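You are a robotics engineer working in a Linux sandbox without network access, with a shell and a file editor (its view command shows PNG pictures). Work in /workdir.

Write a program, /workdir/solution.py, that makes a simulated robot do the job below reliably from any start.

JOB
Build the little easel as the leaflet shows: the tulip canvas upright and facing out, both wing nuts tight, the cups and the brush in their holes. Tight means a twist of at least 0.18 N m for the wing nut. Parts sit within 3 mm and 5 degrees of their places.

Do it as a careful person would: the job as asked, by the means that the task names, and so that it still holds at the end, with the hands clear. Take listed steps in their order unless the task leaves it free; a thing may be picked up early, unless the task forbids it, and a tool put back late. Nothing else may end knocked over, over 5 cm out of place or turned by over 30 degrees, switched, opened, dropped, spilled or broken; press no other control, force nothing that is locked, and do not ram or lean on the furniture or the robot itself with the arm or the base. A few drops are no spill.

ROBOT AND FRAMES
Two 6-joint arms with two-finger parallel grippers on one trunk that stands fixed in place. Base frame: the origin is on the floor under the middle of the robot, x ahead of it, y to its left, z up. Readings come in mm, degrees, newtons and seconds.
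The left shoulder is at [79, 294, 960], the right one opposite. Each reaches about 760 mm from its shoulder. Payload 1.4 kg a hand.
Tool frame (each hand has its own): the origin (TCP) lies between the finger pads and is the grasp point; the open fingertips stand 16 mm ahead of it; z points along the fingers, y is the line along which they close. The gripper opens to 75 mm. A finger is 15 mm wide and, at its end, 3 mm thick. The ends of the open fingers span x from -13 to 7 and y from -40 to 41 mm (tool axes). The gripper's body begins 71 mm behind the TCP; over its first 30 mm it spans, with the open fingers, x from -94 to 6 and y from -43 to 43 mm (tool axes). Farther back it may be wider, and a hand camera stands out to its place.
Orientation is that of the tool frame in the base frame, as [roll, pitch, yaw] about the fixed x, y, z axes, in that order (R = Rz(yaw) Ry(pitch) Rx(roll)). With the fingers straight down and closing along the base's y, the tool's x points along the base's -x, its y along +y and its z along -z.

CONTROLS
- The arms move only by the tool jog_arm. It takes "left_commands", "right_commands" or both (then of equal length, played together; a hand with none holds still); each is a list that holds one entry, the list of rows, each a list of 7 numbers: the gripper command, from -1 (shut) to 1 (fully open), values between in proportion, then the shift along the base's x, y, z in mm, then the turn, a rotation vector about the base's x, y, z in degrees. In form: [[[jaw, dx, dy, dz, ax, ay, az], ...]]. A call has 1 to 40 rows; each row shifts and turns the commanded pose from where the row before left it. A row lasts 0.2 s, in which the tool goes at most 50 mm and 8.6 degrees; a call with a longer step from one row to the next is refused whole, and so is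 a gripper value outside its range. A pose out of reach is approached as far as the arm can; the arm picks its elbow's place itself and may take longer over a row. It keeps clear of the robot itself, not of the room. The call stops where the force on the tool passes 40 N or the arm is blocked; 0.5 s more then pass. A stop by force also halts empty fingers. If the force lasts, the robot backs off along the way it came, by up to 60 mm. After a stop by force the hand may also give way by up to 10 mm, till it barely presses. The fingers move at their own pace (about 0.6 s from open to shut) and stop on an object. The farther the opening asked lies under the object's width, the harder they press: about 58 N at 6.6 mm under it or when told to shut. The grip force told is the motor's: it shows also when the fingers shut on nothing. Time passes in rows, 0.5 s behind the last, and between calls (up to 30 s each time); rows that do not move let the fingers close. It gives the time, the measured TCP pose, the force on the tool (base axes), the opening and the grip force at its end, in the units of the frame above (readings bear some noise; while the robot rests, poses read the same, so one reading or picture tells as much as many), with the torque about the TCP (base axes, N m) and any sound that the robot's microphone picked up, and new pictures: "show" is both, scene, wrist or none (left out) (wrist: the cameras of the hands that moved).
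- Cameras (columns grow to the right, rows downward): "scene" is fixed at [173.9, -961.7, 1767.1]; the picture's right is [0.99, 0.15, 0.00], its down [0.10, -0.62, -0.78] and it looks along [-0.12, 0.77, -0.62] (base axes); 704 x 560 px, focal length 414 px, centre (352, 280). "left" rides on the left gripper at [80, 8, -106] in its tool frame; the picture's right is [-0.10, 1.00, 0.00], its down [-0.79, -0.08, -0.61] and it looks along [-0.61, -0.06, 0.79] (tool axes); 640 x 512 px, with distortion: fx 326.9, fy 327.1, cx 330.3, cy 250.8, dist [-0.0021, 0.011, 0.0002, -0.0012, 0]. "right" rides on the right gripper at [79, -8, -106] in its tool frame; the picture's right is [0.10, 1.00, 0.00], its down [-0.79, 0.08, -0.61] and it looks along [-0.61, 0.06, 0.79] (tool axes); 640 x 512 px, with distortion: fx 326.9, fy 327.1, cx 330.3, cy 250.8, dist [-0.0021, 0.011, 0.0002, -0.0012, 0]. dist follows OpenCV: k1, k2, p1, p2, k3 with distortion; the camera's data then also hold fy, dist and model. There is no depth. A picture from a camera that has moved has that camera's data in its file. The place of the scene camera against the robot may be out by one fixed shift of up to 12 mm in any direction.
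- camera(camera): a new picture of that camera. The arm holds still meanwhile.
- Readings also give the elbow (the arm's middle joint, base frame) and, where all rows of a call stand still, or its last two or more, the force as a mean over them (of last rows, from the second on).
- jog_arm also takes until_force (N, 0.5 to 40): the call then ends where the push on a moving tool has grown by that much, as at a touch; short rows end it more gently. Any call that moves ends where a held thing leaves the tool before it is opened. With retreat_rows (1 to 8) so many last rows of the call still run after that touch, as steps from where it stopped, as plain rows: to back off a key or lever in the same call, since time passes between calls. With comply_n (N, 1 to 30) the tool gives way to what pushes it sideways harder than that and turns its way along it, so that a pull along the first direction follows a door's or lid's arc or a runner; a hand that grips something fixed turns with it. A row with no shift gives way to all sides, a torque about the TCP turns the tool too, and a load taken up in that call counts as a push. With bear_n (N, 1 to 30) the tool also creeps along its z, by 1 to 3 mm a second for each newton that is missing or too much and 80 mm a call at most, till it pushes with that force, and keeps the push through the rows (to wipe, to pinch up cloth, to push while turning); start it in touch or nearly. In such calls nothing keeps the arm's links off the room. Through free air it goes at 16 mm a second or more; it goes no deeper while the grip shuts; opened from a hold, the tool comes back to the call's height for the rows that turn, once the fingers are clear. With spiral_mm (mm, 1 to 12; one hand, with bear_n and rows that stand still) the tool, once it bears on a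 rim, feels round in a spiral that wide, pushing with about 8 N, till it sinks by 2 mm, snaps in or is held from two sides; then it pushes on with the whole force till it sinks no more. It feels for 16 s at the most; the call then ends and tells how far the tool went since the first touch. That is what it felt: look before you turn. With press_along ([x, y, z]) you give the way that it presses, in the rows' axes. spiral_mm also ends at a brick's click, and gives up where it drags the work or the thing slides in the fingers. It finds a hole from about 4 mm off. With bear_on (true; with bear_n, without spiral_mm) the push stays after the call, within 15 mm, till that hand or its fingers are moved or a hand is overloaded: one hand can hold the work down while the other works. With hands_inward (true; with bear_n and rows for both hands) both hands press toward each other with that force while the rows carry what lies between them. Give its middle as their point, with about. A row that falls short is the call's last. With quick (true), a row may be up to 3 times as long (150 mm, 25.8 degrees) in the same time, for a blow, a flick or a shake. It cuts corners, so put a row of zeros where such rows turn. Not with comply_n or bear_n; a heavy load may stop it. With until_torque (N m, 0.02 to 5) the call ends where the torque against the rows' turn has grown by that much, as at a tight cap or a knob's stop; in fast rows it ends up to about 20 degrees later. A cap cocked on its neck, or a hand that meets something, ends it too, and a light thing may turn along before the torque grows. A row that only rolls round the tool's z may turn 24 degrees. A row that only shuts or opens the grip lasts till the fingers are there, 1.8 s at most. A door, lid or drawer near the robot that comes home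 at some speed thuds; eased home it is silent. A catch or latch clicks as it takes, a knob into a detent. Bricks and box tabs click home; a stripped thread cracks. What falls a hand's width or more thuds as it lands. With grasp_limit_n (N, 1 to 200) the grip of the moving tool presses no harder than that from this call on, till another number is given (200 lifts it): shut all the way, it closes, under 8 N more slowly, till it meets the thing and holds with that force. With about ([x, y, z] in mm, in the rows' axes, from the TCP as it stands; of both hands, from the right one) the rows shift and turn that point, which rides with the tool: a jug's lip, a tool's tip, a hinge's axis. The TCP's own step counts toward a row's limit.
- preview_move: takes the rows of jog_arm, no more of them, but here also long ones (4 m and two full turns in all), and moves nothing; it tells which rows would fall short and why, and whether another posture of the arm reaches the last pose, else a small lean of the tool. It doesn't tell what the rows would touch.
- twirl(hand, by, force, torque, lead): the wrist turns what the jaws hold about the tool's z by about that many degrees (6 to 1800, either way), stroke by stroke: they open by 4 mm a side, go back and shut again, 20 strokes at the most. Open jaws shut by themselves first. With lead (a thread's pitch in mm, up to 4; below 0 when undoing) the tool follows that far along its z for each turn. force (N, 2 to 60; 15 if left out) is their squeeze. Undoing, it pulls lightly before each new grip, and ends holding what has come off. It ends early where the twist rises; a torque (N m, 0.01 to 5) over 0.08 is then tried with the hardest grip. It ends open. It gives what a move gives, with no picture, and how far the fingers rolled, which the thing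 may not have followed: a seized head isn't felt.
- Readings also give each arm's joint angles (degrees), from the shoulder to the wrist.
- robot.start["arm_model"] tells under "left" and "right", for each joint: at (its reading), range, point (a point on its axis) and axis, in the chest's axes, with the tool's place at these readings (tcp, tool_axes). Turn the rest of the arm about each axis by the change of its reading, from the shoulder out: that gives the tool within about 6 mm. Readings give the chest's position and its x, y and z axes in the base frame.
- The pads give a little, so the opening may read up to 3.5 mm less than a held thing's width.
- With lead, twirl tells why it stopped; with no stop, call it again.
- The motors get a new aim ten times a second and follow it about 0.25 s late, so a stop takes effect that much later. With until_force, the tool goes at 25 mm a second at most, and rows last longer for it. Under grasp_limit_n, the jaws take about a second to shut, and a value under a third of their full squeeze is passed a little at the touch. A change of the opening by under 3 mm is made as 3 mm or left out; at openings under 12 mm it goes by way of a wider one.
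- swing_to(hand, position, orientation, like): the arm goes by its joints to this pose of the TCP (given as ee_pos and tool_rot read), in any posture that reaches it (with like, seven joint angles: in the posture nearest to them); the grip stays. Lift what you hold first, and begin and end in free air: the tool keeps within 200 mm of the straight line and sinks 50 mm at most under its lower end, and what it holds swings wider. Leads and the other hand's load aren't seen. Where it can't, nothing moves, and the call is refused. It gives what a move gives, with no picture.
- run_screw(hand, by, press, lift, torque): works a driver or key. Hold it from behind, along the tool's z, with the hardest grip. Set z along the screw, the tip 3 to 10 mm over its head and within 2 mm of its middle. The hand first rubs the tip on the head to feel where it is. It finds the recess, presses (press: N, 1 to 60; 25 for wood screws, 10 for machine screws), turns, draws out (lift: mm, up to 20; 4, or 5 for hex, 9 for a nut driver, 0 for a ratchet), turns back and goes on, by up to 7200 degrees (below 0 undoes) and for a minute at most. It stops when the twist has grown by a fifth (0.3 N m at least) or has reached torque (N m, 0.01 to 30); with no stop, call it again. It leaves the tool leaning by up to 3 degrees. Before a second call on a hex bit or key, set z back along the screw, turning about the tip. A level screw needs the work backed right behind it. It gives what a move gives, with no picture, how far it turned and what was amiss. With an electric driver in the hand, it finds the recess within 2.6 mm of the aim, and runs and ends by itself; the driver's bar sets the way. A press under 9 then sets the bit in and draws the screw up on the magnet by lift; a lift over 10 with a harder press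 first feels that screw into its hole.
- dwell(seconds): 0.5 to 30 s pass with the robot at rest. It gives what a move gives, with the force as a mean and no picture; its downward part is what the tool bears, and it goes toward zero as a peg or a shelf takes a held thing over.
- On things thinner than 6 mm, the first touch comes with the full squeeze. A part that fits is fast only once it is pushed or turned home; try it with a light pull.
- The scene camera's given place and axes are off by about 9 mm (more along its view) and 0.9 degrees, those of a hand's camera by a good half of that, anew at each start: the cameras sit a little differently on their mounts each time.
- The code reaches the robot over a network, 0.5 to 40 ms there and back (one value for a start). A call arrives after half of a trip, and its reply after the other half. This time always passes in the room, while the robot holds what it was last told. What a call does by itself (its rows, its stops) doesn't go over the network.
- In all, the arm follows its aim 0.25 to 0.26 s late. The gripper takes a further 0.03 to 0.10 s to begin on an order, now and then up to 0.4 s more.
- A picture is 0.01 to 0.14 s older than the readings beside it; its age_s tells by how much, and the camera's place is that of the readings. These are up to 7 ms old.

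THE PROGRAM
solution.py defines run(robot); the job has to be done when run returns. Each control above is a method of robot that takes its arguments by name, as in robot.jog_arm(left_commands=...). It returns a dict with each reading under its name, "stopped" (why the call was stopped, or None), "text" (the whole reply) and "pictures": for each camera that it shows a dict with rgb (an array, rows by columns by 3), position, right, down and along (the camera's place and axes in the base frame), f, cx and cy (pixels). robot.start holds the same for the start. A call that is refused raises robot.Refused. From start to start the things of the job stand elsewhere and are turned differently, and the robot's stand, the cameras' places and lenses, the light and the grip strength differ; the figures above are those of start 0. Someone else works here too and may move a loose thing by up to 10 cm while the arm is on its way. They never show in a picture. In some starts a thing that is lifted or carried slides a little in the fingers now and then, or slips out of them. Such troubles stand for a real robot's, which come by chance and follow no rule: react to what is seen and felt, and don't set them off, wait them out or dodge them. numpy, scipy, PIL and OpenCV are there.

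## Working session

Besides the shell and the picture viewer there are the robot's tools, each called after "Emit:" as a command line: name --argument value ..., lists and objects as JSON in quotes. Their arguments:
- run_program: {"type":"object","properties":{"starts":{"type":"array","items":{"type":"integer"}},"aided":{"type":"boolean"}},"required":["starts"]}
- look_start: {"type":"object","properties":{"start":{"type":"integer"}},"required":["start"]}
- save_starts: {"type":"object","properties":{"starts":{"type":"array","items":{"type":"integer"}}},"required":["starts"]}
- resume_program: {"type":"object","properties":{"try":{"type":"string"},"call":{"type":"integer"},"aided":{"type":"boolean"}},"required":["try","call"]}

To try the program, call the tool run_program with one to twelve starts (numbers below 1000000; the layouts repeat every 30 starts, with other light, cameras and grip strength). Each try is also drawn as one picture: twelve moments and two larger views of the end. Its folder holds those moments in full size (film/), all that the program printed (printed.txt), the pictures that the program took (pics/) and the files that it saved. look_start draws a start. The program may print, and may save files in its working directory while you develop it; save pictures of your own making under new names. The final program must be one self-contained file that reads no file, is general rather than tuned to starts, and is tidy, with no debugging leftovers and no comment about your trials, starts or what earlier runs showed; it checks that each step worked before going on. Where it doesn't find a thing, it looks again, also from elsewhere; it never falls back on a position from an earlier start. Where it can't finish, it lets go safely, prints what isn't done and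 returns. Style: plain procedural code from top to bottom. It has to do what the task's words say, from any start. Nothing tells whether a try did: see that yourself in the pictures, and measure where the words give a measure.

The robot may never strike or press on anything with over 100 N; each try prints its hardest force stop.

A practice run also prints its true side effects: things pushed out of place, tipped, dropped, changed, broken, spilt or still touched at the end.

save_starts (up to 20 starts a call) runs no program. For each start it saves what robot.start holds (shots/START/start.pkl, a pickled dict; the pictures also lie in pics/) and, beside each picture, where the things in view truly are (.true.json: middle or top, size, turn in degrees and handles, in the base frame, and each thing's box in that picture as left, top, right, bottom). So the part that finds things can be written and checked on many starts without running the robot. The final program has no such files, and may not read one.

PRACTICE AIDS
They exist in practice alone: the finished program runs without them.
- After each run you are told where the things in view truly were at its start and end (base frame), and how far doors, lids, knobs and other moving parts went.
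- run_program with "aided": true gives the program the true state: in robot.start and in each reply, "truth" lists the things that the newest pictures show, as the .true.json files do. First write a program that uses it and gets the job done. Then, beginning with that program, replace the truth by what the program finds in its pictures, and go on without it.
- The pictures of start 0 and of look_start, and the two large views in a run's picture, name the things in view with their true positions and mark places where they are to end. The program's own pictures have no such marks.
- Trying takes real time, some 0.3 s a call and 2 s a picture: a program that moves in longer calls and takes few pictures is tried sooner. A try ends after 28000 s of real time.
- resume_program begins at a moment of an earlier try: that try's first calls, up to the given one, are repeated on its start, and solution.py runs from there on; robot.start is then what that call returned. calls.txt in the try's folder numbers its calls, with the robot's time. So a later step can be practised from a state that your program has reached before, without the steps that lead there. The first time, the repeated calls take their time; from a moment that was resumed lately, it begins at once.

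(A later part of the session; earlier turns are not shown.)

View /workdir/tmp/a.png

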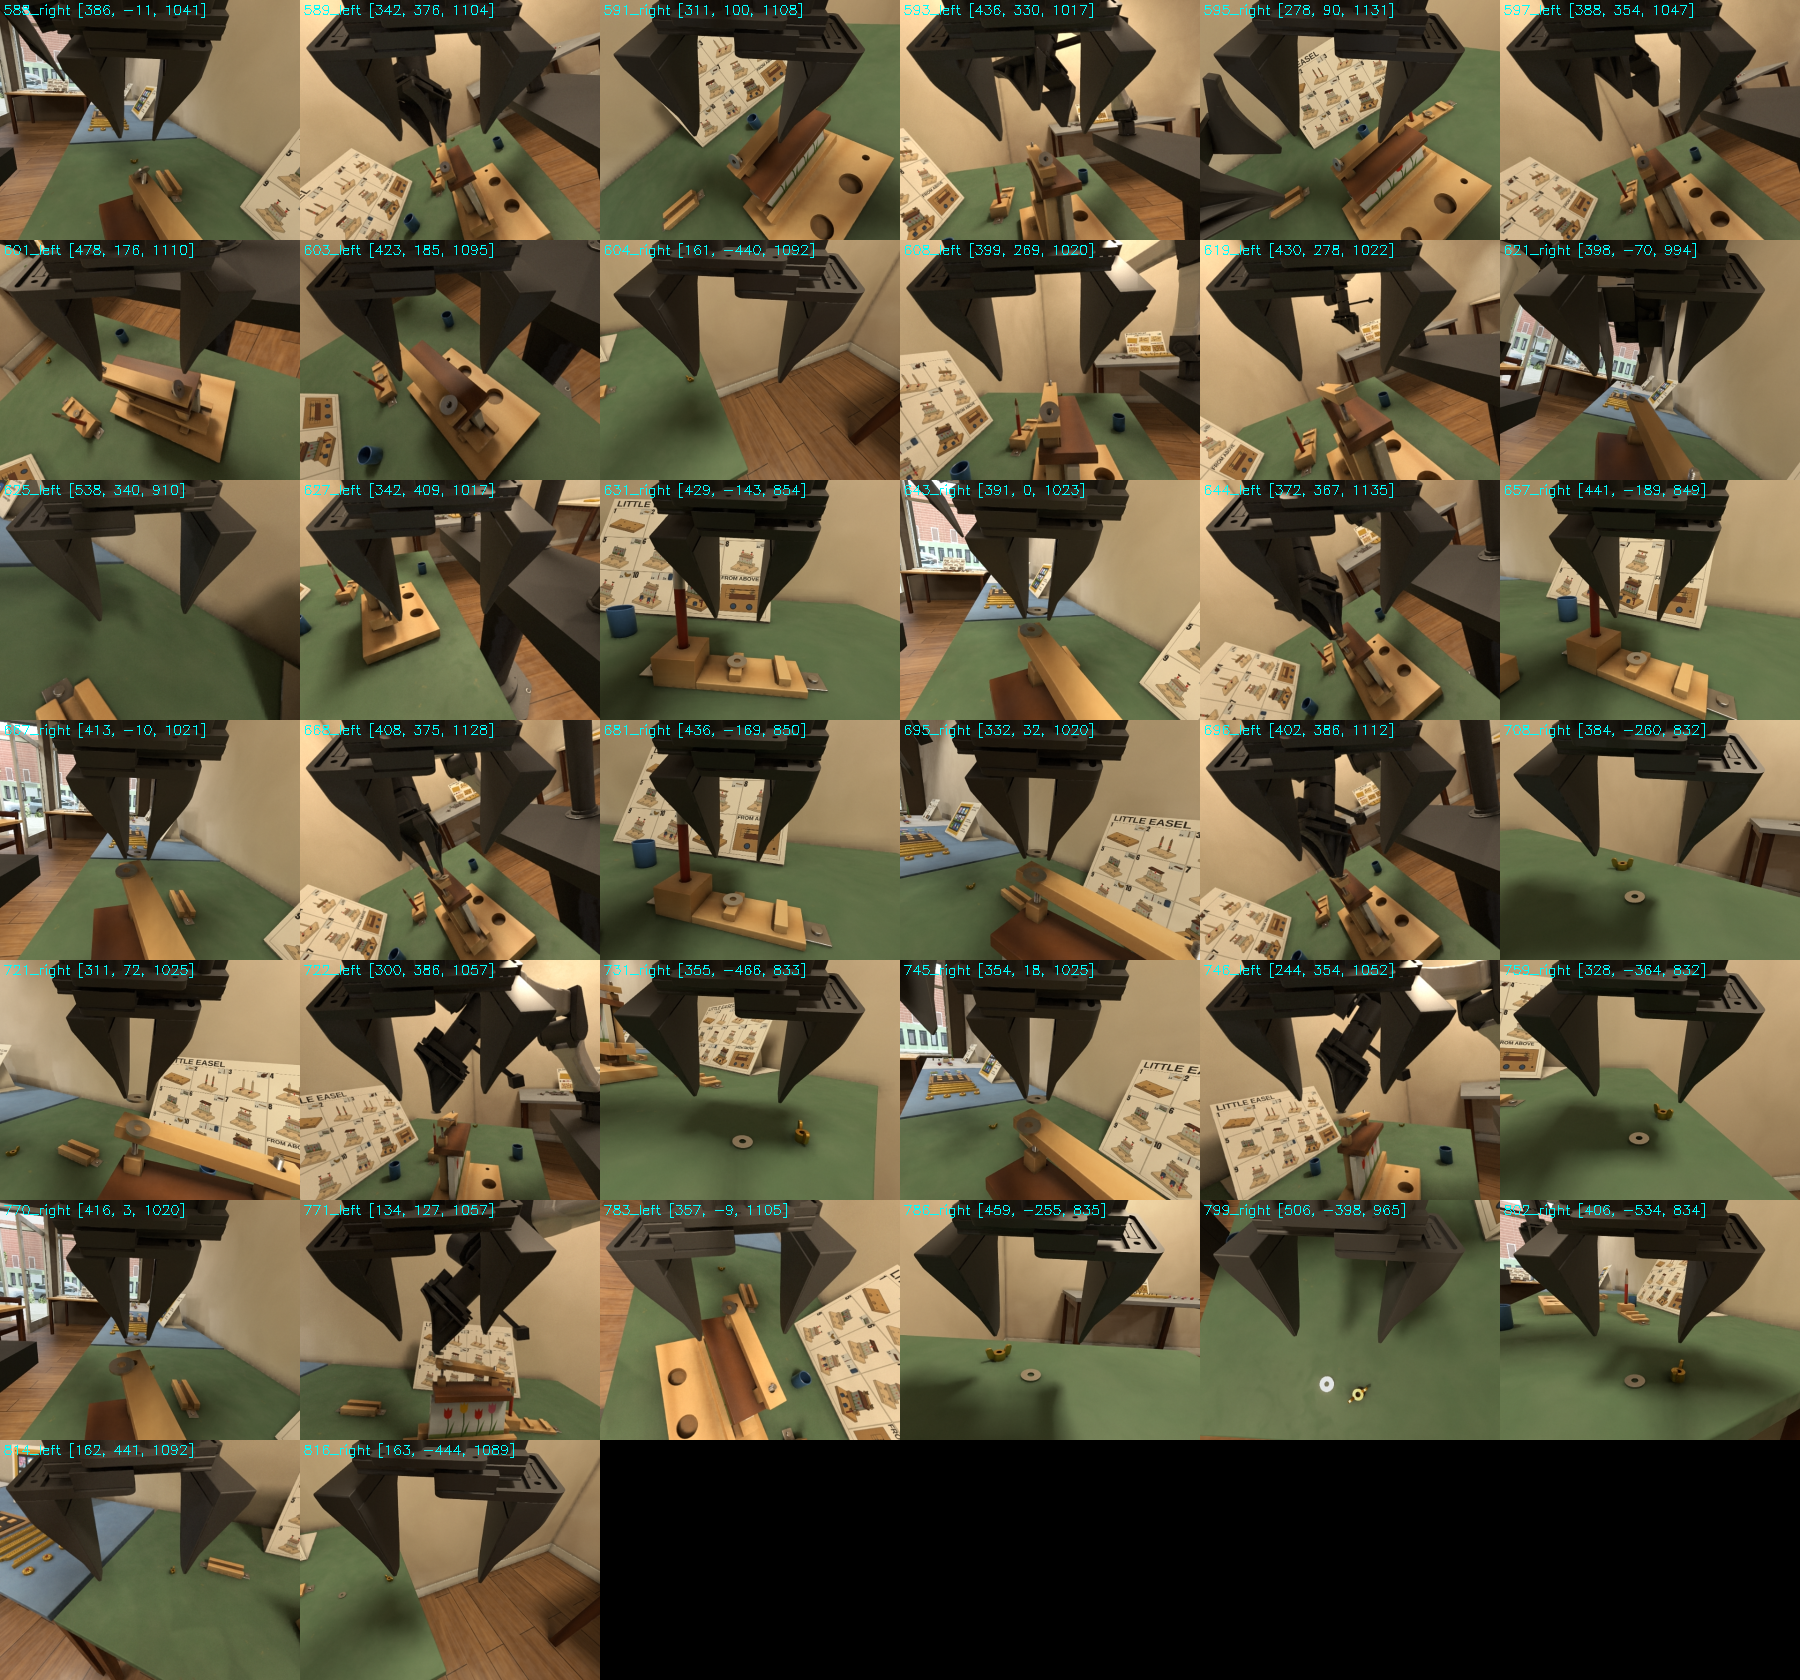

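```bash
cd /workdir; ls; wc -l src/*.py; grep -n "^def " src/work.py src/job.py src/plan.py src/find.py
```

```text
build.sh
dev.py
fake.py
jc.py
layouts
layouts_old
lg.py
lg.sh
lint.py
pics
replay.py
runs
sf.py
shots
sim.py
simall.sh
solution.py
src
src_bak1
src_bak10
src_bak11
src_bak12
src_bak13
src_bak2
src_bak3
src_bak4
src_bak5
src_bak6
src_bak7
src_bak8
src_bak9
src_old
start0
strip.py
tmp
tools_m.py
win.sh
zoom.py
   253 src/ctl.py
    28 src/dev0.py
    29 src/dev1.py
    65 src/dev2.py
    21 src/dev3.py
     9 src/dev4.py
    45 src/devlog.py
   314 src/find.py
   416 src/job.py
   190 src/kin.py
    63 src/models.py
    64 src/parts.py
   140 src/plan.py
    20 src/t1.py
    59 src/t2.py
    24 src/t3.py
    16 src/t4.py
     7 src/t5.py
    33 src/t6.py
    53 src/t7.py
    26 src/t8.py
    28 src/t9.py
   262 src/vis.py
  1176 src/work.py
  3341 total
src/work.py:5:def load_of(hand):
src/work.py:13:def travel(hand, T, width=None):
src/work.py:38:def posture(hand, x, y, z, yaw, pitch):
src/work.py:43:def park(hand):
src/work.py:49:def effort(hand, poses, width, boxes, least=2.0):
src/work.py:63:def firmness(pose, shifts, turns):
src/work.py:69:def in_front(view, name):
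src/work.py:78:def sight(view, name, reach=0, slack=4.0, rise=1.0):
src/work.py:105:def lookouts(hand, point, distance, boxes, count=500):
src/work.py:114:def look_at(hand, name, distance):
src/work.py:127:def study_base(hand, count):
src/work.py:150:def grip_poses(kind):
src/work.py:154:def wide(kind, askew=0.0):
src/work.py:160:def way_up(kind, T, askew):
src/work.py:169:def both_hands(function, *arguments):
src/work.py:173:def distrust(hand, T):
src/work.py:178:def pick_costs(hand, kind, poses, boxes, askew=0.0):
src/work.py:199:def place_costs(hand, step, things):
src/work.py:213:def grip_costs(kind, boxes):
src/work.py:221:def own_costs(kind):
src/work.py:226:def built(count):
src/work.py:232:def steps_left():
src/work.py:236:def easel(pose):
src/work.py:241:def scene_at(site, step):
src/work.py:249:def last_step(kind):
src/work.py:253:def free_spots(kind, boxes, count=160):
src/work.py:265:def next_move(name, step, things, keep_off=()):
src/work.py:305:def neighbours(points, *but):
src/work.py:311:def plan_move(name, step, keep_off=(), waiting=()):
src/work.py:332:def fingers_behind(hand, point, ahead, top, boxes, count):
src/work.py:358:def pushes(kind, pose, boxes, tries):
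src/work.py:393:def plan_push(name):
src/work.py:411:def make_room(name, keep_off):
src/work.py:419:def any_move(names, step, keep_off=()):
src/work.py:441:def retreat(hand, distance=HOVER):
src/work.py:452:def close_look(move, up, width):
src/work.py:478:def push(move):
src/work.py:493:def grasp(move):
src/work.py:520:def pick(move):
src/work.py:530:def let_go(hand):
src/work.py:536:def put_down(hand, pose):
src/work.py:554:def easel_parts(step):
src/work.py:571:def around(view):
src/work.py:582:def slop(C, point):
src/work.py:590:def edge_info(view, model, C, others):
src/work.py:599:def watch(step, goal):
src/work.py:634:def see_base(view, reach=5):
src/work.py:645:def follow_base(views, reach=5):
src/work.py:657:def see_mate(view, step, others):
src/work.py:667:def known_about(T, shifts, turns):
src/work.py:673:def evidence(result, prior, hold, spread, least=0):
src/work.py:679:def see_held(view, others):
src/work.py:702:def line_up(step, hands):
src/work.py:748:def ramp(keys):
src/work.py:754:def leaning(step, goal, signs):
src/work.py:777:def height_of(step, goal):
src/work.py:784:def way_in(step, goal, height):
src/work.py:789:def turned(T, point, turns):
src/work.py:794:def relax(hand):
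src/work.py:801:def press_home(step, goal, hands):
src/work.py:824:def centre_home(step, goal, hands):
src/work.py:841:def caught(step, goal, hands):
src/work.py:848:def drop_home(step, goal, hands):
src/work.py:862:def twist_in(step, goal, hands):
src/work.py:878:def enter(step, goal, signs):
src/work.py:890:def insert(step, goal, hands):
src/work.py:914:def bring(step, goal):
src/work.py:925:def see_fitted(view, name, step, least=0.56):
src/work.py:942:def stands_straight(name):
src/work.py:948:def is_there(name, step):
src/work.py:964:def pinch_costs(hand, step, things, least=2):
src/work.py:979:def pinch(hand, end, width):
src/work.py:988:def pinch_home(name, step):
src/work.py:1023:def wrench_costs(hand, step, things, least=2, ends=np.arange(0, 360, 15), span=90):
src/work.py:1035:def reach_nut(name, step, ends, span):
src/work.py:1049:def note_nut(name, pose):
src/work.py:1053:def see_nut(hand, name, sure=0.62):
src/work.py:1068:def grip_nut(hand, name, grip, yaw):
src/work.py:1078:def free_nut(hand, name, grip, start, then=()):
src/work.py:1087:def twist_on(hand):
src/work.py:1095:def run_down(name, step):
src/work.py:1118:def tighten(name, step):
src/work.py:1144:def screw_down(name, step):
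src/work.py:1157:def step(kind, place, lead, hover, tips=((0, 0, 0),), out=UP, force=(2.5, 5, 10), sense=1, bite=3.2, finish=press_home,
src/job.py:8:def base_room(poses, thing):
src/job.py:13:def room_to_stay(poses, stay):
src/job.py:19:def step_cost(site, step):
src/job.py:32:def site_cost(site):
src/job.py:42:def fixtures():
src/job.py:46:def choose_site():
src/job.py:73:def slides(start, site, count=600):
src/job.py:88:def holds(path, things):
src/job.py:105:def plan_slide(stay):
src/job.py:130:def slide(move):
src/job.py:162:def carry_out(move):
src/job.py:181:def at_site():
src/job.py:186:def gets_hemmed_in(name):
src/job.py:197:def place_base():
src/job.py:222:def tidy_up():
src/job.py:232:def learn_site():
src/job.py:244:def build(step):
src/job.py:263:def release(step, goal):
src/job.py:276:def in_the_way(name, step):
src/job.py:282:def check(step):
src/job.py:311:def resting_place(held):
src/job.py:321:def draw_out(step):
src/job.py:333:def free_hands():
src/job.py:352:def has_strayed():
src/job.py:358:def prepare_anew():
src/job.py:369:def work_on(troubled):
src/job.py:385:def finish_step():
src/job.py:402:def run(robot):
src/plan.py:5:def bounds(model):
src/plan.py:11:def hand_balls(width):
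src/plan.py:21:def fill(model, size=17.0):
src/plan.py:31:def balls_on(links, hand, width, load=None):
src/plan.py:39:def arm_balls(hand, q, width, load=None):
src/plan.py:43:def boxes_of(model, pose):
src/plan.py:47:def without(*names):
src/plan.py:51:def scenery(things):
src/plan.py:57:def arm_boxes(hand, q, width=75, load=None, margin=0):
src/plan.py:62:def obstacles(hand):
src/plan.py:68:def room(centres, radii, boxes, cap=40.0):
src/plan.py:82:def lowest(centres, radii):
src/plan.py:87:def clearances(hand, q, width, boxes, load=None, floor=TABLE):
src/plan.py:98:def clearance(*arguments):
src/plan.py:102:def finely(path, step):
src/plan.py:107:def route(hand, start, goal, width, boxes, load=None):
src/find.py:14:def likeness(view, *colours):
src/find.py:24:def pixels(view, points, mask=None):
src/find.py:34:def covered(view):
src/find.py:42:def from_above(views, colour, levels):
src/find.py:55:def find_table(views):
src/find.py:63:def on_table(points, margin):
src/find.py:67:def footprint(model, pose, border):
src/find.py:79:def centred(model, rest):
src/find.py:86:def guesses(views, kind, count):
src/find.py:101:def mouth_shown(view, pose):
src/find.py:111:def judge(views, name, reach):
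src/find.py:123:def locate(views, name, hints=(), least=0.85):
src/find.py:145:def learn_from_base(views):
src/find.py:173:def look_round(wanted, nearest):
src/find.py:189:def on_rack(kind):
src/find.py:198:def at_stud(step):
src/find.py:204:def hunt(name, views=()):
src/find.py:241:def facing(view):
src/find.py:258:def turn_tulips_front(views, back=np.zeros(3)):
src/find.py:274:def add_contents(name, views):
src/find.py:286:def survey():
```

```bash
cd /workdir; cat src/job.py
```

```text
# ---------------------------------------------------------------- sliding the base to where all steps are within reach

RIM = np.array([(x, y, -18) for x in np.linspace(-120, 120, 25) for y in np.linspace(-75, 75, 16) if abs(x) == 120 or abs(y) == 75])


def base_room(poses, thing):
    """How near the base comes to the thing in each of the poses."""
    return room(apply(poses, RIM), np.full(len(RIM), 5.0), boxes_of(thing['model'], thing['pose']))


def room_to_stay(poses, stay):
    """How near the base comes, in each of the poses, to the things that stay where they are; -1 off the table."""
    free = np.min([base_room(poses, S['things'][name]) for name in stay], 0)
    return np.where(on_table(apply(poses, RIM * [0.85, 0.8, 1]), 0).all(1), free, -1)


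def step_cost(site, step):
    """How awkward the step is with the base at that site."""
    things, kind = scene_at(site, step), step['kind']
    cost = both_hands(place_costs, step, things)[0]
    poses = np.array([thing['pose'] for thing in S['things'].values() if thing['kind'] == kind])
    if kind in STORED and len(poses):
        return min((both_hands(pick_costs, kind, poses, scenery(things))[0] + cost[:, None]).min((0, 2)).max(), cost.min() + 15)
    if kind == 'peg' and np.isfinite(cost.min()):
        beside = [scene_at(site @ shift(x, y), step) for x, y in ((6, 0), (-6, 0), (0, 6), (0, -6))]
        cost += 4 * sum(np.isinf(both_hands(pinch_costs, step, scene, 4)[0].min()) for scene in beside)
    return cost.min()


def site_cost(site):
    """How awkward the remaining steps are with the base at that site; for the second peg it may be slid once more."""
    total, steps = 0, sorted(steps_left(), key=lambda step: step['kind'] != 'peg')
    for step in steps:
        total += min(step_cost(site, step), 40 if step is last_step('peg') and step is not STEPS[S['done']] else np.inf)
        if np.isinf(total):
            break
    return total


def fixtures():
    return [name for name, thing in S['things'].items() if thing['kind'] in HOLDERS + STORED]


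def choose_site():
    """Settles on the pose for the base that best weighs easy steps against a long slide."""
    W, stay = S['things']['base']['pose'], fixtures()
    x, y, yaw = np.array(list(itertools.product((385, 392, 400, 415, 430), range(-220, 221, 10), range(-110, -69, 5)))).T
    sites = np.concatenate([[W], shift(x, y, W[2, 3]) @ rz(yaw)])
    cost = norm(gap(W, sites)[:, :2]) / 60 + np.abs(gap(W, sites)[:, 5]) / 40 + (3 + S['done']) * (np.arange(len(sites)) > 0)
    cost += ((sites[:, 0, 3] - 410) / 25) ** 2 + (sites[:, 1, 3] / 150) ** 2 + (wrap(yaw_of(sites) + 90) / 20) ** 2
    cost[1:] += np.where(room_to_stay(sites[1:], stay) > 9, 0, np.inf)
    for thing in without('base', *stay).values():
        cost += 40 - base_room(sites, thing) if 'hemmed in' in thing else 3 * (base_room(sites, thing) < 8)
    cost += sum(9 * np.exp(-norm(gap(site, sites)) / 20) for site in S['shunned'])
    tried = {}
    while np.isfinite(cost.min()) and sum(total < 68 for total in tried.values()) < 8 - len(tried) / 15:
        k = cost.argmin()
        tried[k], cost[k] = cost[k] + site_cost(sites[k]), np.inf
        cost += 1.5 * (norm(gap(sites[k], sites)) < 25)
    log('sites', *['%s %.0f: %.1f' % (sites[k][:2, 3].round(), yaw_of(sites[k]), tried[k]) for k in tried])
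    for k in sorted(tried, key=tried.get)[:4]:
        tried[k] += 3 * sum(np.isinf(site_cost(sites[k] @ shift(x, y))) for x, y in ((4, 4), (-4, -4), (4, -4), (-4, 4)) if k > 0)
        if tried[k] == min(tried.values()):
            break
    if np.isinf(min(tried.values(), default=np.inf)):
        raise Trouble('there is no room to build the easel')
    S['site'] = sites[min(tried, key=tried.get)]
    return True


def slides(start, site, count=600):
    """Ways to slide the base to the site, each turning it mostly at one place, and their lengths."""
    chance, way = np.random.default_rng(0), gap(start, site)
    paths, lengths = [], []
    for k in range(count):
        turn = way[5] - 360 * np.sign(way[5]) * (abs(way[5]) > 120 and k % 2)
        via = way[:2] * chance.uniform() + chance.normal(0, 60, 2) * chance.uniform() * (k > 1)
        first, second = np.sort(chance.uniform(-0.7, 1.7, 2).clip(0, 1))
        keys = np.array([(0, 0, 0), (*via, turn * first), (*via, turn * second), (*way[:2], turn)])
        gone = np.concatenate([[0], np.cumsum(norm(np.diff(keys, axis=0) * [1, 1, 2]) + 1e-6)])
        paths.append(nudged(start, np.column_stack([np.interp(np.linspace(0, gone[-1], 31), gone, key) for key in keys.T])))
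        lengths.append(gone[-1])
    return np.array(paths), np.array(lengths)


def holds(path, things):
    """The moves, each with one grip, that take the base along the path; None if a stretch is out of reach."""
    cost, T = both_hands(pick_costs, 'base', path, scenery(things))
    cost, moves, first = cost + grip_costs('base', boxes_of(S['things']['base']['model'], np.eye(4))[1:]), [], 0
    while first < len(path) - 1:
        worst = np.maximum.accumulate(cost[:, first:], 1)
        gain = np.arange(worst.shape[1])[:, None] * 6.0 / len(path) - worst - 50 * (np.arange(worst.shape[1]) == 0)[:, None]
        gain[:, -1] += 2
        side, count, grip = np.unravel_index(gain.argmax(), gain.shape)
        if count == 0:
            return None
        moves.append(dict(name='base', hand=list(SIDE)[side], grip=KINDS['base']['grips'][grip], T=T[side, first, grip], askew=0.0,
                          path=path[first:first + count + 1], cost=2 + worst[side, count, grip]))
        first += count
    return moves


def plan_slide(stay):
    """The path for the base, the parts that lie in its way, and the first move along it."""
    W = S['things']['base']['pose']
    paths, lengths = slides(W, S['site'])
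    poses, loose = paths.reshape(-1, 4, 4), list(without('base', *stay))
    free = room_to_stay(poses, stay).reshape(len(paths), -1)
    free = (free - np.minimum(free[:, :1] - 7, 0) * np.linspace(1, 0, free.shape[1])).min(1)
    near = np.array([base_room(poses, S['things'][name]).reshape(len(paths), -1) for name in loose])
    hit = (near < np.minimum(near[:, :, :1] - 2, 10)).any(2).T
    cost = np.where(free > 4, lengths / 100 + 20 / np.maximum(free, 1) + 3 * hit.sum(1), np.inf)
    plans = []
    for k in np.argsort(cost)[:40]:
        if np.isinf(cost[k]) or len(plans) > 3:
            break
        blockers = [name for name, touched in zip(loose, hit[k]) if touched]
        moves = holds(paths[k], without('base', *blockers))
        plans += [(cost[k] + sum(move['cost'] for move in moves), paths[k], blockers, moves)] if moves else []
    if not plans:
        S.update(shunned=S['shunned'] + [S['site']], prepared=0)
        raise Trouble('the base cannot be slid to a place within reach')
    cost, path, blockers, moves = min(plans, key=lambda plan: plan[0])
    log('slide plan', cost, path[[0, 15, -1], :2, 3].ravel(), blockers, [(move['hand'], len(move['path']), round(move['cost'], 1)) for move in moves])
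    return path, blockers, moves[0]


def slide(move):
    """Grips the wall between the cup holes and slides the base along the move's path."""
    hand = move['hand']
    grasp(move)
    held = S['held']
    poses = move['path'] @ inv(held['pose'])
    poses = frame(np.linspace(1, 0, len(poses))[:, None] * gap(poses[0], tool(hand))[:3]) @ poses
    forces = 3.5 * unit(np.diff(poses[:, :3, 3], axis=0))
    drive(hand, poses[1:], forces, PAD[:3, 3], (12, 4))
    force, lead = forces[-1], 0.0
    for _ in range(6):
        off, turn = off_by(hand, poses[-1], PAD[:3, 3]) * [1, 1, 0], gap(poses[-1], tool(hand))[5]
        log('  trailing', off, turn, force)
        if norm(off) < 2.2 and abs(turn) < 1.5:
            break
        force, lead = force - 0.13 * off, np.clip(lead - 0.7 * turn, -5, 5)
        force *= min(8 / norm(force), 1)
        drive(hand, [turned(poses[-1], PAD[:3, 3], lead * UP)] * 3, force, PAD[:3, 3], (6, 2))
    held['weight'] = 0
    relax(hand)
    pose = tool(hand) @ held['pose']
    log('slid', gap(move['path'][-1], pose))
    S['held'], S['things']['base'] = None, easel(shift(*pose[:2, 3], move['path'][0, 2, 3]) @ rz(yaw_of(pose)))
    set_grip(hand, wide('base'))
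    retreat(hand)
    if not follow_base([look(hand)], 20):
        S['doubts'].add('base')
    if norm(off) > 12:
        S.update(shunned=S['shunned'] + [S['site']], prepared=0)
        raise Trouble('the base would not slide')


def carry_out(move):
    """Makes a planned move of a part from one place on the table to another."""
    log('=== MOVE', move['name'], move['hand'], move['cost'], move['askew'], move['spot'][:2, 3] if 'spot' in move else move.get('path', [None])[-1])
    if np.isinf(move['cost']):
        thing = S['things'][move['name']]
        if base_room(S['things']['base']['pose'][None], thing) < 30:
            thing['hemmed in'] = True
            prepare_anew()
        else:
            S['doubts'].add(move['name'])
        raise Trouble('the ' + move['name'] + ' is out of reach')
    if 'motion' in move:
        return push(move)
    pick(move)
    put_down(move['hand'], move['spot'])
    if move['askew']:
        S['doubts'].add(move['name'])


def at_site():
    way = gap(S['things']['base']['pose'], S['site'])
    return norm(way[:2]) < 9 and abs(way[5]) < 4


def gets_hemmed_in(name):
    """True if the part will be harder to take, where it lies, once the easel has grown at its site or a little nearer."""
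    thing = S['things'][name]
    kind, then = thing['kind'], scene_at(S['site'], last_step(thing['kind']))
    nearer = dict(then['base'], pose=frame(6 * unit(gap(S['site'], thing['pose'])[:3] * [1, 1, 0])) @ S['site'])
    now, later = ((both_hands(pick_costs, kind, thing['pose'][None], scenery(dict(then, base=base)))[0] + own_costs(kind)).min()
                  for base in (S['things']['base'], nearer))
    in_line = np.abs(apply(inv(S['site']) @ thing['pose'], thing['model']['points'])[:, 0]).min() < 220
    return later > now + 2 or np.isinf(later) and in_line


def place_base():
    """Clears the way for the base and slides it on towards its site. True once it is there."""
    stay = fixtures()
    while not at_site():
        path, blockers, first = plan_slide(stay)
        blockers += [name for name, thing in without('base', *stay, *blockers).items()
                     if base_room(S['site'][None], thing) < 35 and gets_hemmed_in(name)]
        if not blockers:
            slide(first)
            return False
        swept = [box for pose in path[::2] for box in boxes_of(BASE, pose)]
        swept += [(T, low - 8, high + 8) for T, low, high in swept]
        for name in blockers:
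            move = any_move([name], None, swept)
            if np.isfinite(move['cost']):
                carry_out(move)
                return False
        stay += blockers
    if np.isinf(site_cost(S['things']['base']['pose'])):
        S['shunned'].append(S['site'])
        return not choose_site()
    S['home'] = S['things']['base']['pose']
    return True


def tidy_up():
    """Moves one part that would be out of reach once the easel has grown. True if there is none."""
    for name in filter(gets_hemmed_in, without('base', *fixtures())):
        move = any_move([name], None)
        if np.isfinite(move['cost']):
            carry_out(move)
            return False
    return True


def learn_site():
    """Looks at the base from several sides, so that the arms are best known where they will work."""
    S['marks'].append(S['things']['base']['pose'])
    for hand in SIDE:
        park(OTHER[hand])
        study_base(hand, 3)
    S['site'] = S['things']['base']['pose']
    return True


# ---------------------------------------------------------------- the job

def build(step):
    """Makes the next move for this step; a part that has been left on top of the easel goes first."""
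    S['site'] = S['things']['base']['pose']
    names = [name for name, thing in S['things'].items() if step['kind'] in thing['kind']]
    move = any_move([name for name in names if S['things'][name]['pose'][2, 3] > TABLE + 150] or names, step)
    if 'goal' not in move or np.isinf(move['cost']):
        return carry_out(move)
    log('=== FIT', move['name'], move['hand'], move['cost'])
    pick(move)
    before = S['failed']
    S['failed'] = before + [move, dict(move, T=S['site'] @ move['goal'] @ move['grip']['pose'])]
    hands = bring(step, move['goal'])
    checkpoint(goal=move['goal'], hands=hands)
    S['held']['fitting'] = True
    insert(step, move['goal'], hands)
    S['failed'] = before
    release(step, move['goal'])


def release(step, goal):
    """Lets go of the part in the easel, before the hand relaxes if the part is loose there, and notes it as still to be checked."""
    hand = S['held']['hand']
    seat = frame(step['out'] * height_of(step, goal) * (step['kind'] in ('peg', 'nut'))) @ goal
    if step['kind'] in ('canvas', 'washer'):
        set_grip(hand, opening(hand) + 8)
    relax(hand)
    held = let_go(hand)
    S['things'][held['name']] = dict(new_thing(held['kind'], S['things']['base']['pose'] @ seat), seat=seat, by=hand)
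    S['unchecked'] = held['name']
    retreat(hand)


def in_the_way(name, step):
    """The part that leaves the hands no room to press the peg home, or None."""
    near = [None] + [other for _, other in neighbours([S['things'][name]['pose'][:3, 3]], name)]
    return next((other for k, other in enumerate(near) if np.isfinite(both_hands(pinch_costs, step, without(*near[:k + 1]))[0].min())), None)


def check(step):
    """Counts the step as done if its part is seen in its place; else the part has to be sought."""
    name, before = S['unchecked'], S['things']['base']['pose']
    if S['riding']:
        S['things'][name], S['riding'] = dict(S['riding'], pose=before @ S['riding']['seat']), None
        S['things']['base'] = easel(before)
    blocker = step['kind'] == 'peg' and in_the_way(name, step)
    if blocker:
        return carry_out(any_move([blocker], None))
    there = screw_down(name, step) if step['kind'] == 'nut' else is_there(name, step)
    log_truth(name)
    if there and step['kind'] == 'peg' and not pinch_home(name, step):
        raise Trouble('the ' + name + ' would not go home')
    if not there:
        hunt('base')
        if norm(gap(before, S['things']['base']['pose'])) > 7:
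            raise Trouble('the easel has been moved')
    S['unchecked'] = None
    if not there:
        S['doubts'].add(name)
        raise Trouble('the ' + name + ' did not stay in its place')
    S['fitted'][step['kind']] = name, S['things'].pop(name)
    S.update(done=S['done'] + 1, failed=[])
    S['things']['base'] = easel(S['things']['base']['pose'])
    if any('again' in due for due in steps_left()):
        S['unchecked'], thing = S['fitted'][STEPS[S['done']]['kind']]
        S['things'][S['unchecked']] = dict(thing, pose=S['things']['base']['pose'] @ thing['seat'])


def resting_place(held):
    """Where the held part can be put down with the grip that it has: where it was taken or, failing that, on a free spot."""
    hand, kind, boxes = held['hand'], held['kind'], scenery(S['things'])
    spots = free_spots(kind, boxes + boxes_of(built(len(STEPS)), S['site']))
    poses = np.concatenate([held['source'] @ KINDS[kind]['same'], spots])
    cost = effort(hand, shift(z=np.array([[0], [HOVER]])) @ poses @ inv(held['pose']), min(opening(hand) + 10, 75), boxes, 1.5)
    cost[len(poses) - len(spots):] += 30 if kind in STORED else 4
    return poses[cost.argmin()]


def draw_out(step):
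    """Draws the held part back from its place. A peg that has gone in is let go instead, since it would take the easel along."""
    held, W = S['held'], S['things']['base']['pose']
    hand, peg = held['hand'], held['kind'] == 'peg'
    goal = min(step['goal'] @ KINDS[held['kind']]['same'], key=lambda goal: norm(gap(W @ goal, tool(hand) @ held['pose'])[3:]))
    S['goal'][hand], depth = tool(hand), step['lead'] - height_of(step, goal)
    if not (peg and depth > 4):
        glide(hand, frame(W[:3, :3] @ step['out'] * max(depth + 12, 0)) @ tool(hand), 4)
    if peg and depth > 0 and not (follow_base([look(hand)], 20) and height_of(step, goal) > step['lead'] + 2):
        release(step, goal)


def free_hands():
    """Puts down what a hand still holds and draws both hands back from the work."""
    held = S['held']
    if held and held.pop('fitting', False):
        draw_out(STEPS[S['done']])
    if S['held'] and held['kind'] == 'base':
        S['things']['base'] = easel(tool(held['hand']) @ let_go(held['hand'])['pose'])
        S['doubts'].add('base')
    for hand in SIDE:
        if tool(hand)[2, 3] < TABLE + 230:
            S['lag'][hand] = np.zeros(6)
            retreat(hand, 30)
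    if S['held']:
        held['pose'] = held['taken']
        park(OTHER[held['hand']])
        put_down(held['hand'], resting_place(held))
    S['upset'] = False


def has_strayed():
    """True if the easel has been pushed far from its site, or to where a step can't be done."""
    W = S['things']['base']['pose']
    return norm(gap(S['home'], W) * [1, 1, 0, 0, 0, 2]) > 35 or np.isinf(site_cost(W))


def prepare_anew():
    """Has the site settled again; a part that is still to be checked counts as one with the easel meanwhile."""
    S['prepared'] = 0
    if S['unchecked'] in S['things']:
        S['riding'] = S['things'].pop(S['unchecked'])
        S['things']['base'] = easel(S['things']['base']['pose'])


PREPARATIONS = (choose_site, place_base, learn_site, tidy_up)


def work_on(troubled):
    """Does the one thing that is due next."""
    if S['upset']:
        free_hands()
    elif S['doubts']:
        hunt(min(S['doubts']))
    elif S['prepared'] > 1 and (troubled or not S['unchecked']) and has_strayed():
        prepare_anew()
    elif S['prepared'] < len(PREPARATIONS):
        S['prepared'] += PREPARATIONS[S['prepared']]()
    elif S['unchecked']:
        check(STEPS[S['done']])
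    else:
        build(STEPS[S['done']])


def finish_step():
    """Works till one more step is done, and sorts out whatever goes wrong on the way."""
    done, troubles = S['done'], []
    while S['done'] == done:
        try:
            checkpoint()
            work_on(any(troubles))
            troubles.append(None)
        except Exception as trouble:
            log('TROUBLE', trouble, '' if isinstance(trouble, Trouble) else __import__('traceback').format_exc())
            print('Sorting out at the', STEPS[done]['kind'] + ':', trouble)
            S['upset'] = True
            troubles.append(Trouble(trouble))
        if len(troubles) > 70 or sum(map(bool, troubles)) > 9:
            raise next(filter(None, troubles[::-1]), Trouble('the parts keep getting in each other\'s way'))


def run(robot):
    begin(robot)
    try:
        survey()
        while S['done'] < len(STEPS):
            finish_step()
        print('The easel is built.')
    except Trouble as trouble:
        print('Stopped because', trouble, '- still to be fitted:', ', '.join(step['kind'] for step in steps_left()))
        with contextlib.suppress(Trouble):
            free_hands()
    for hand in SIDE:
        with contextlib.suppress(Trouble):
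            park(hand)
    log_end()
```

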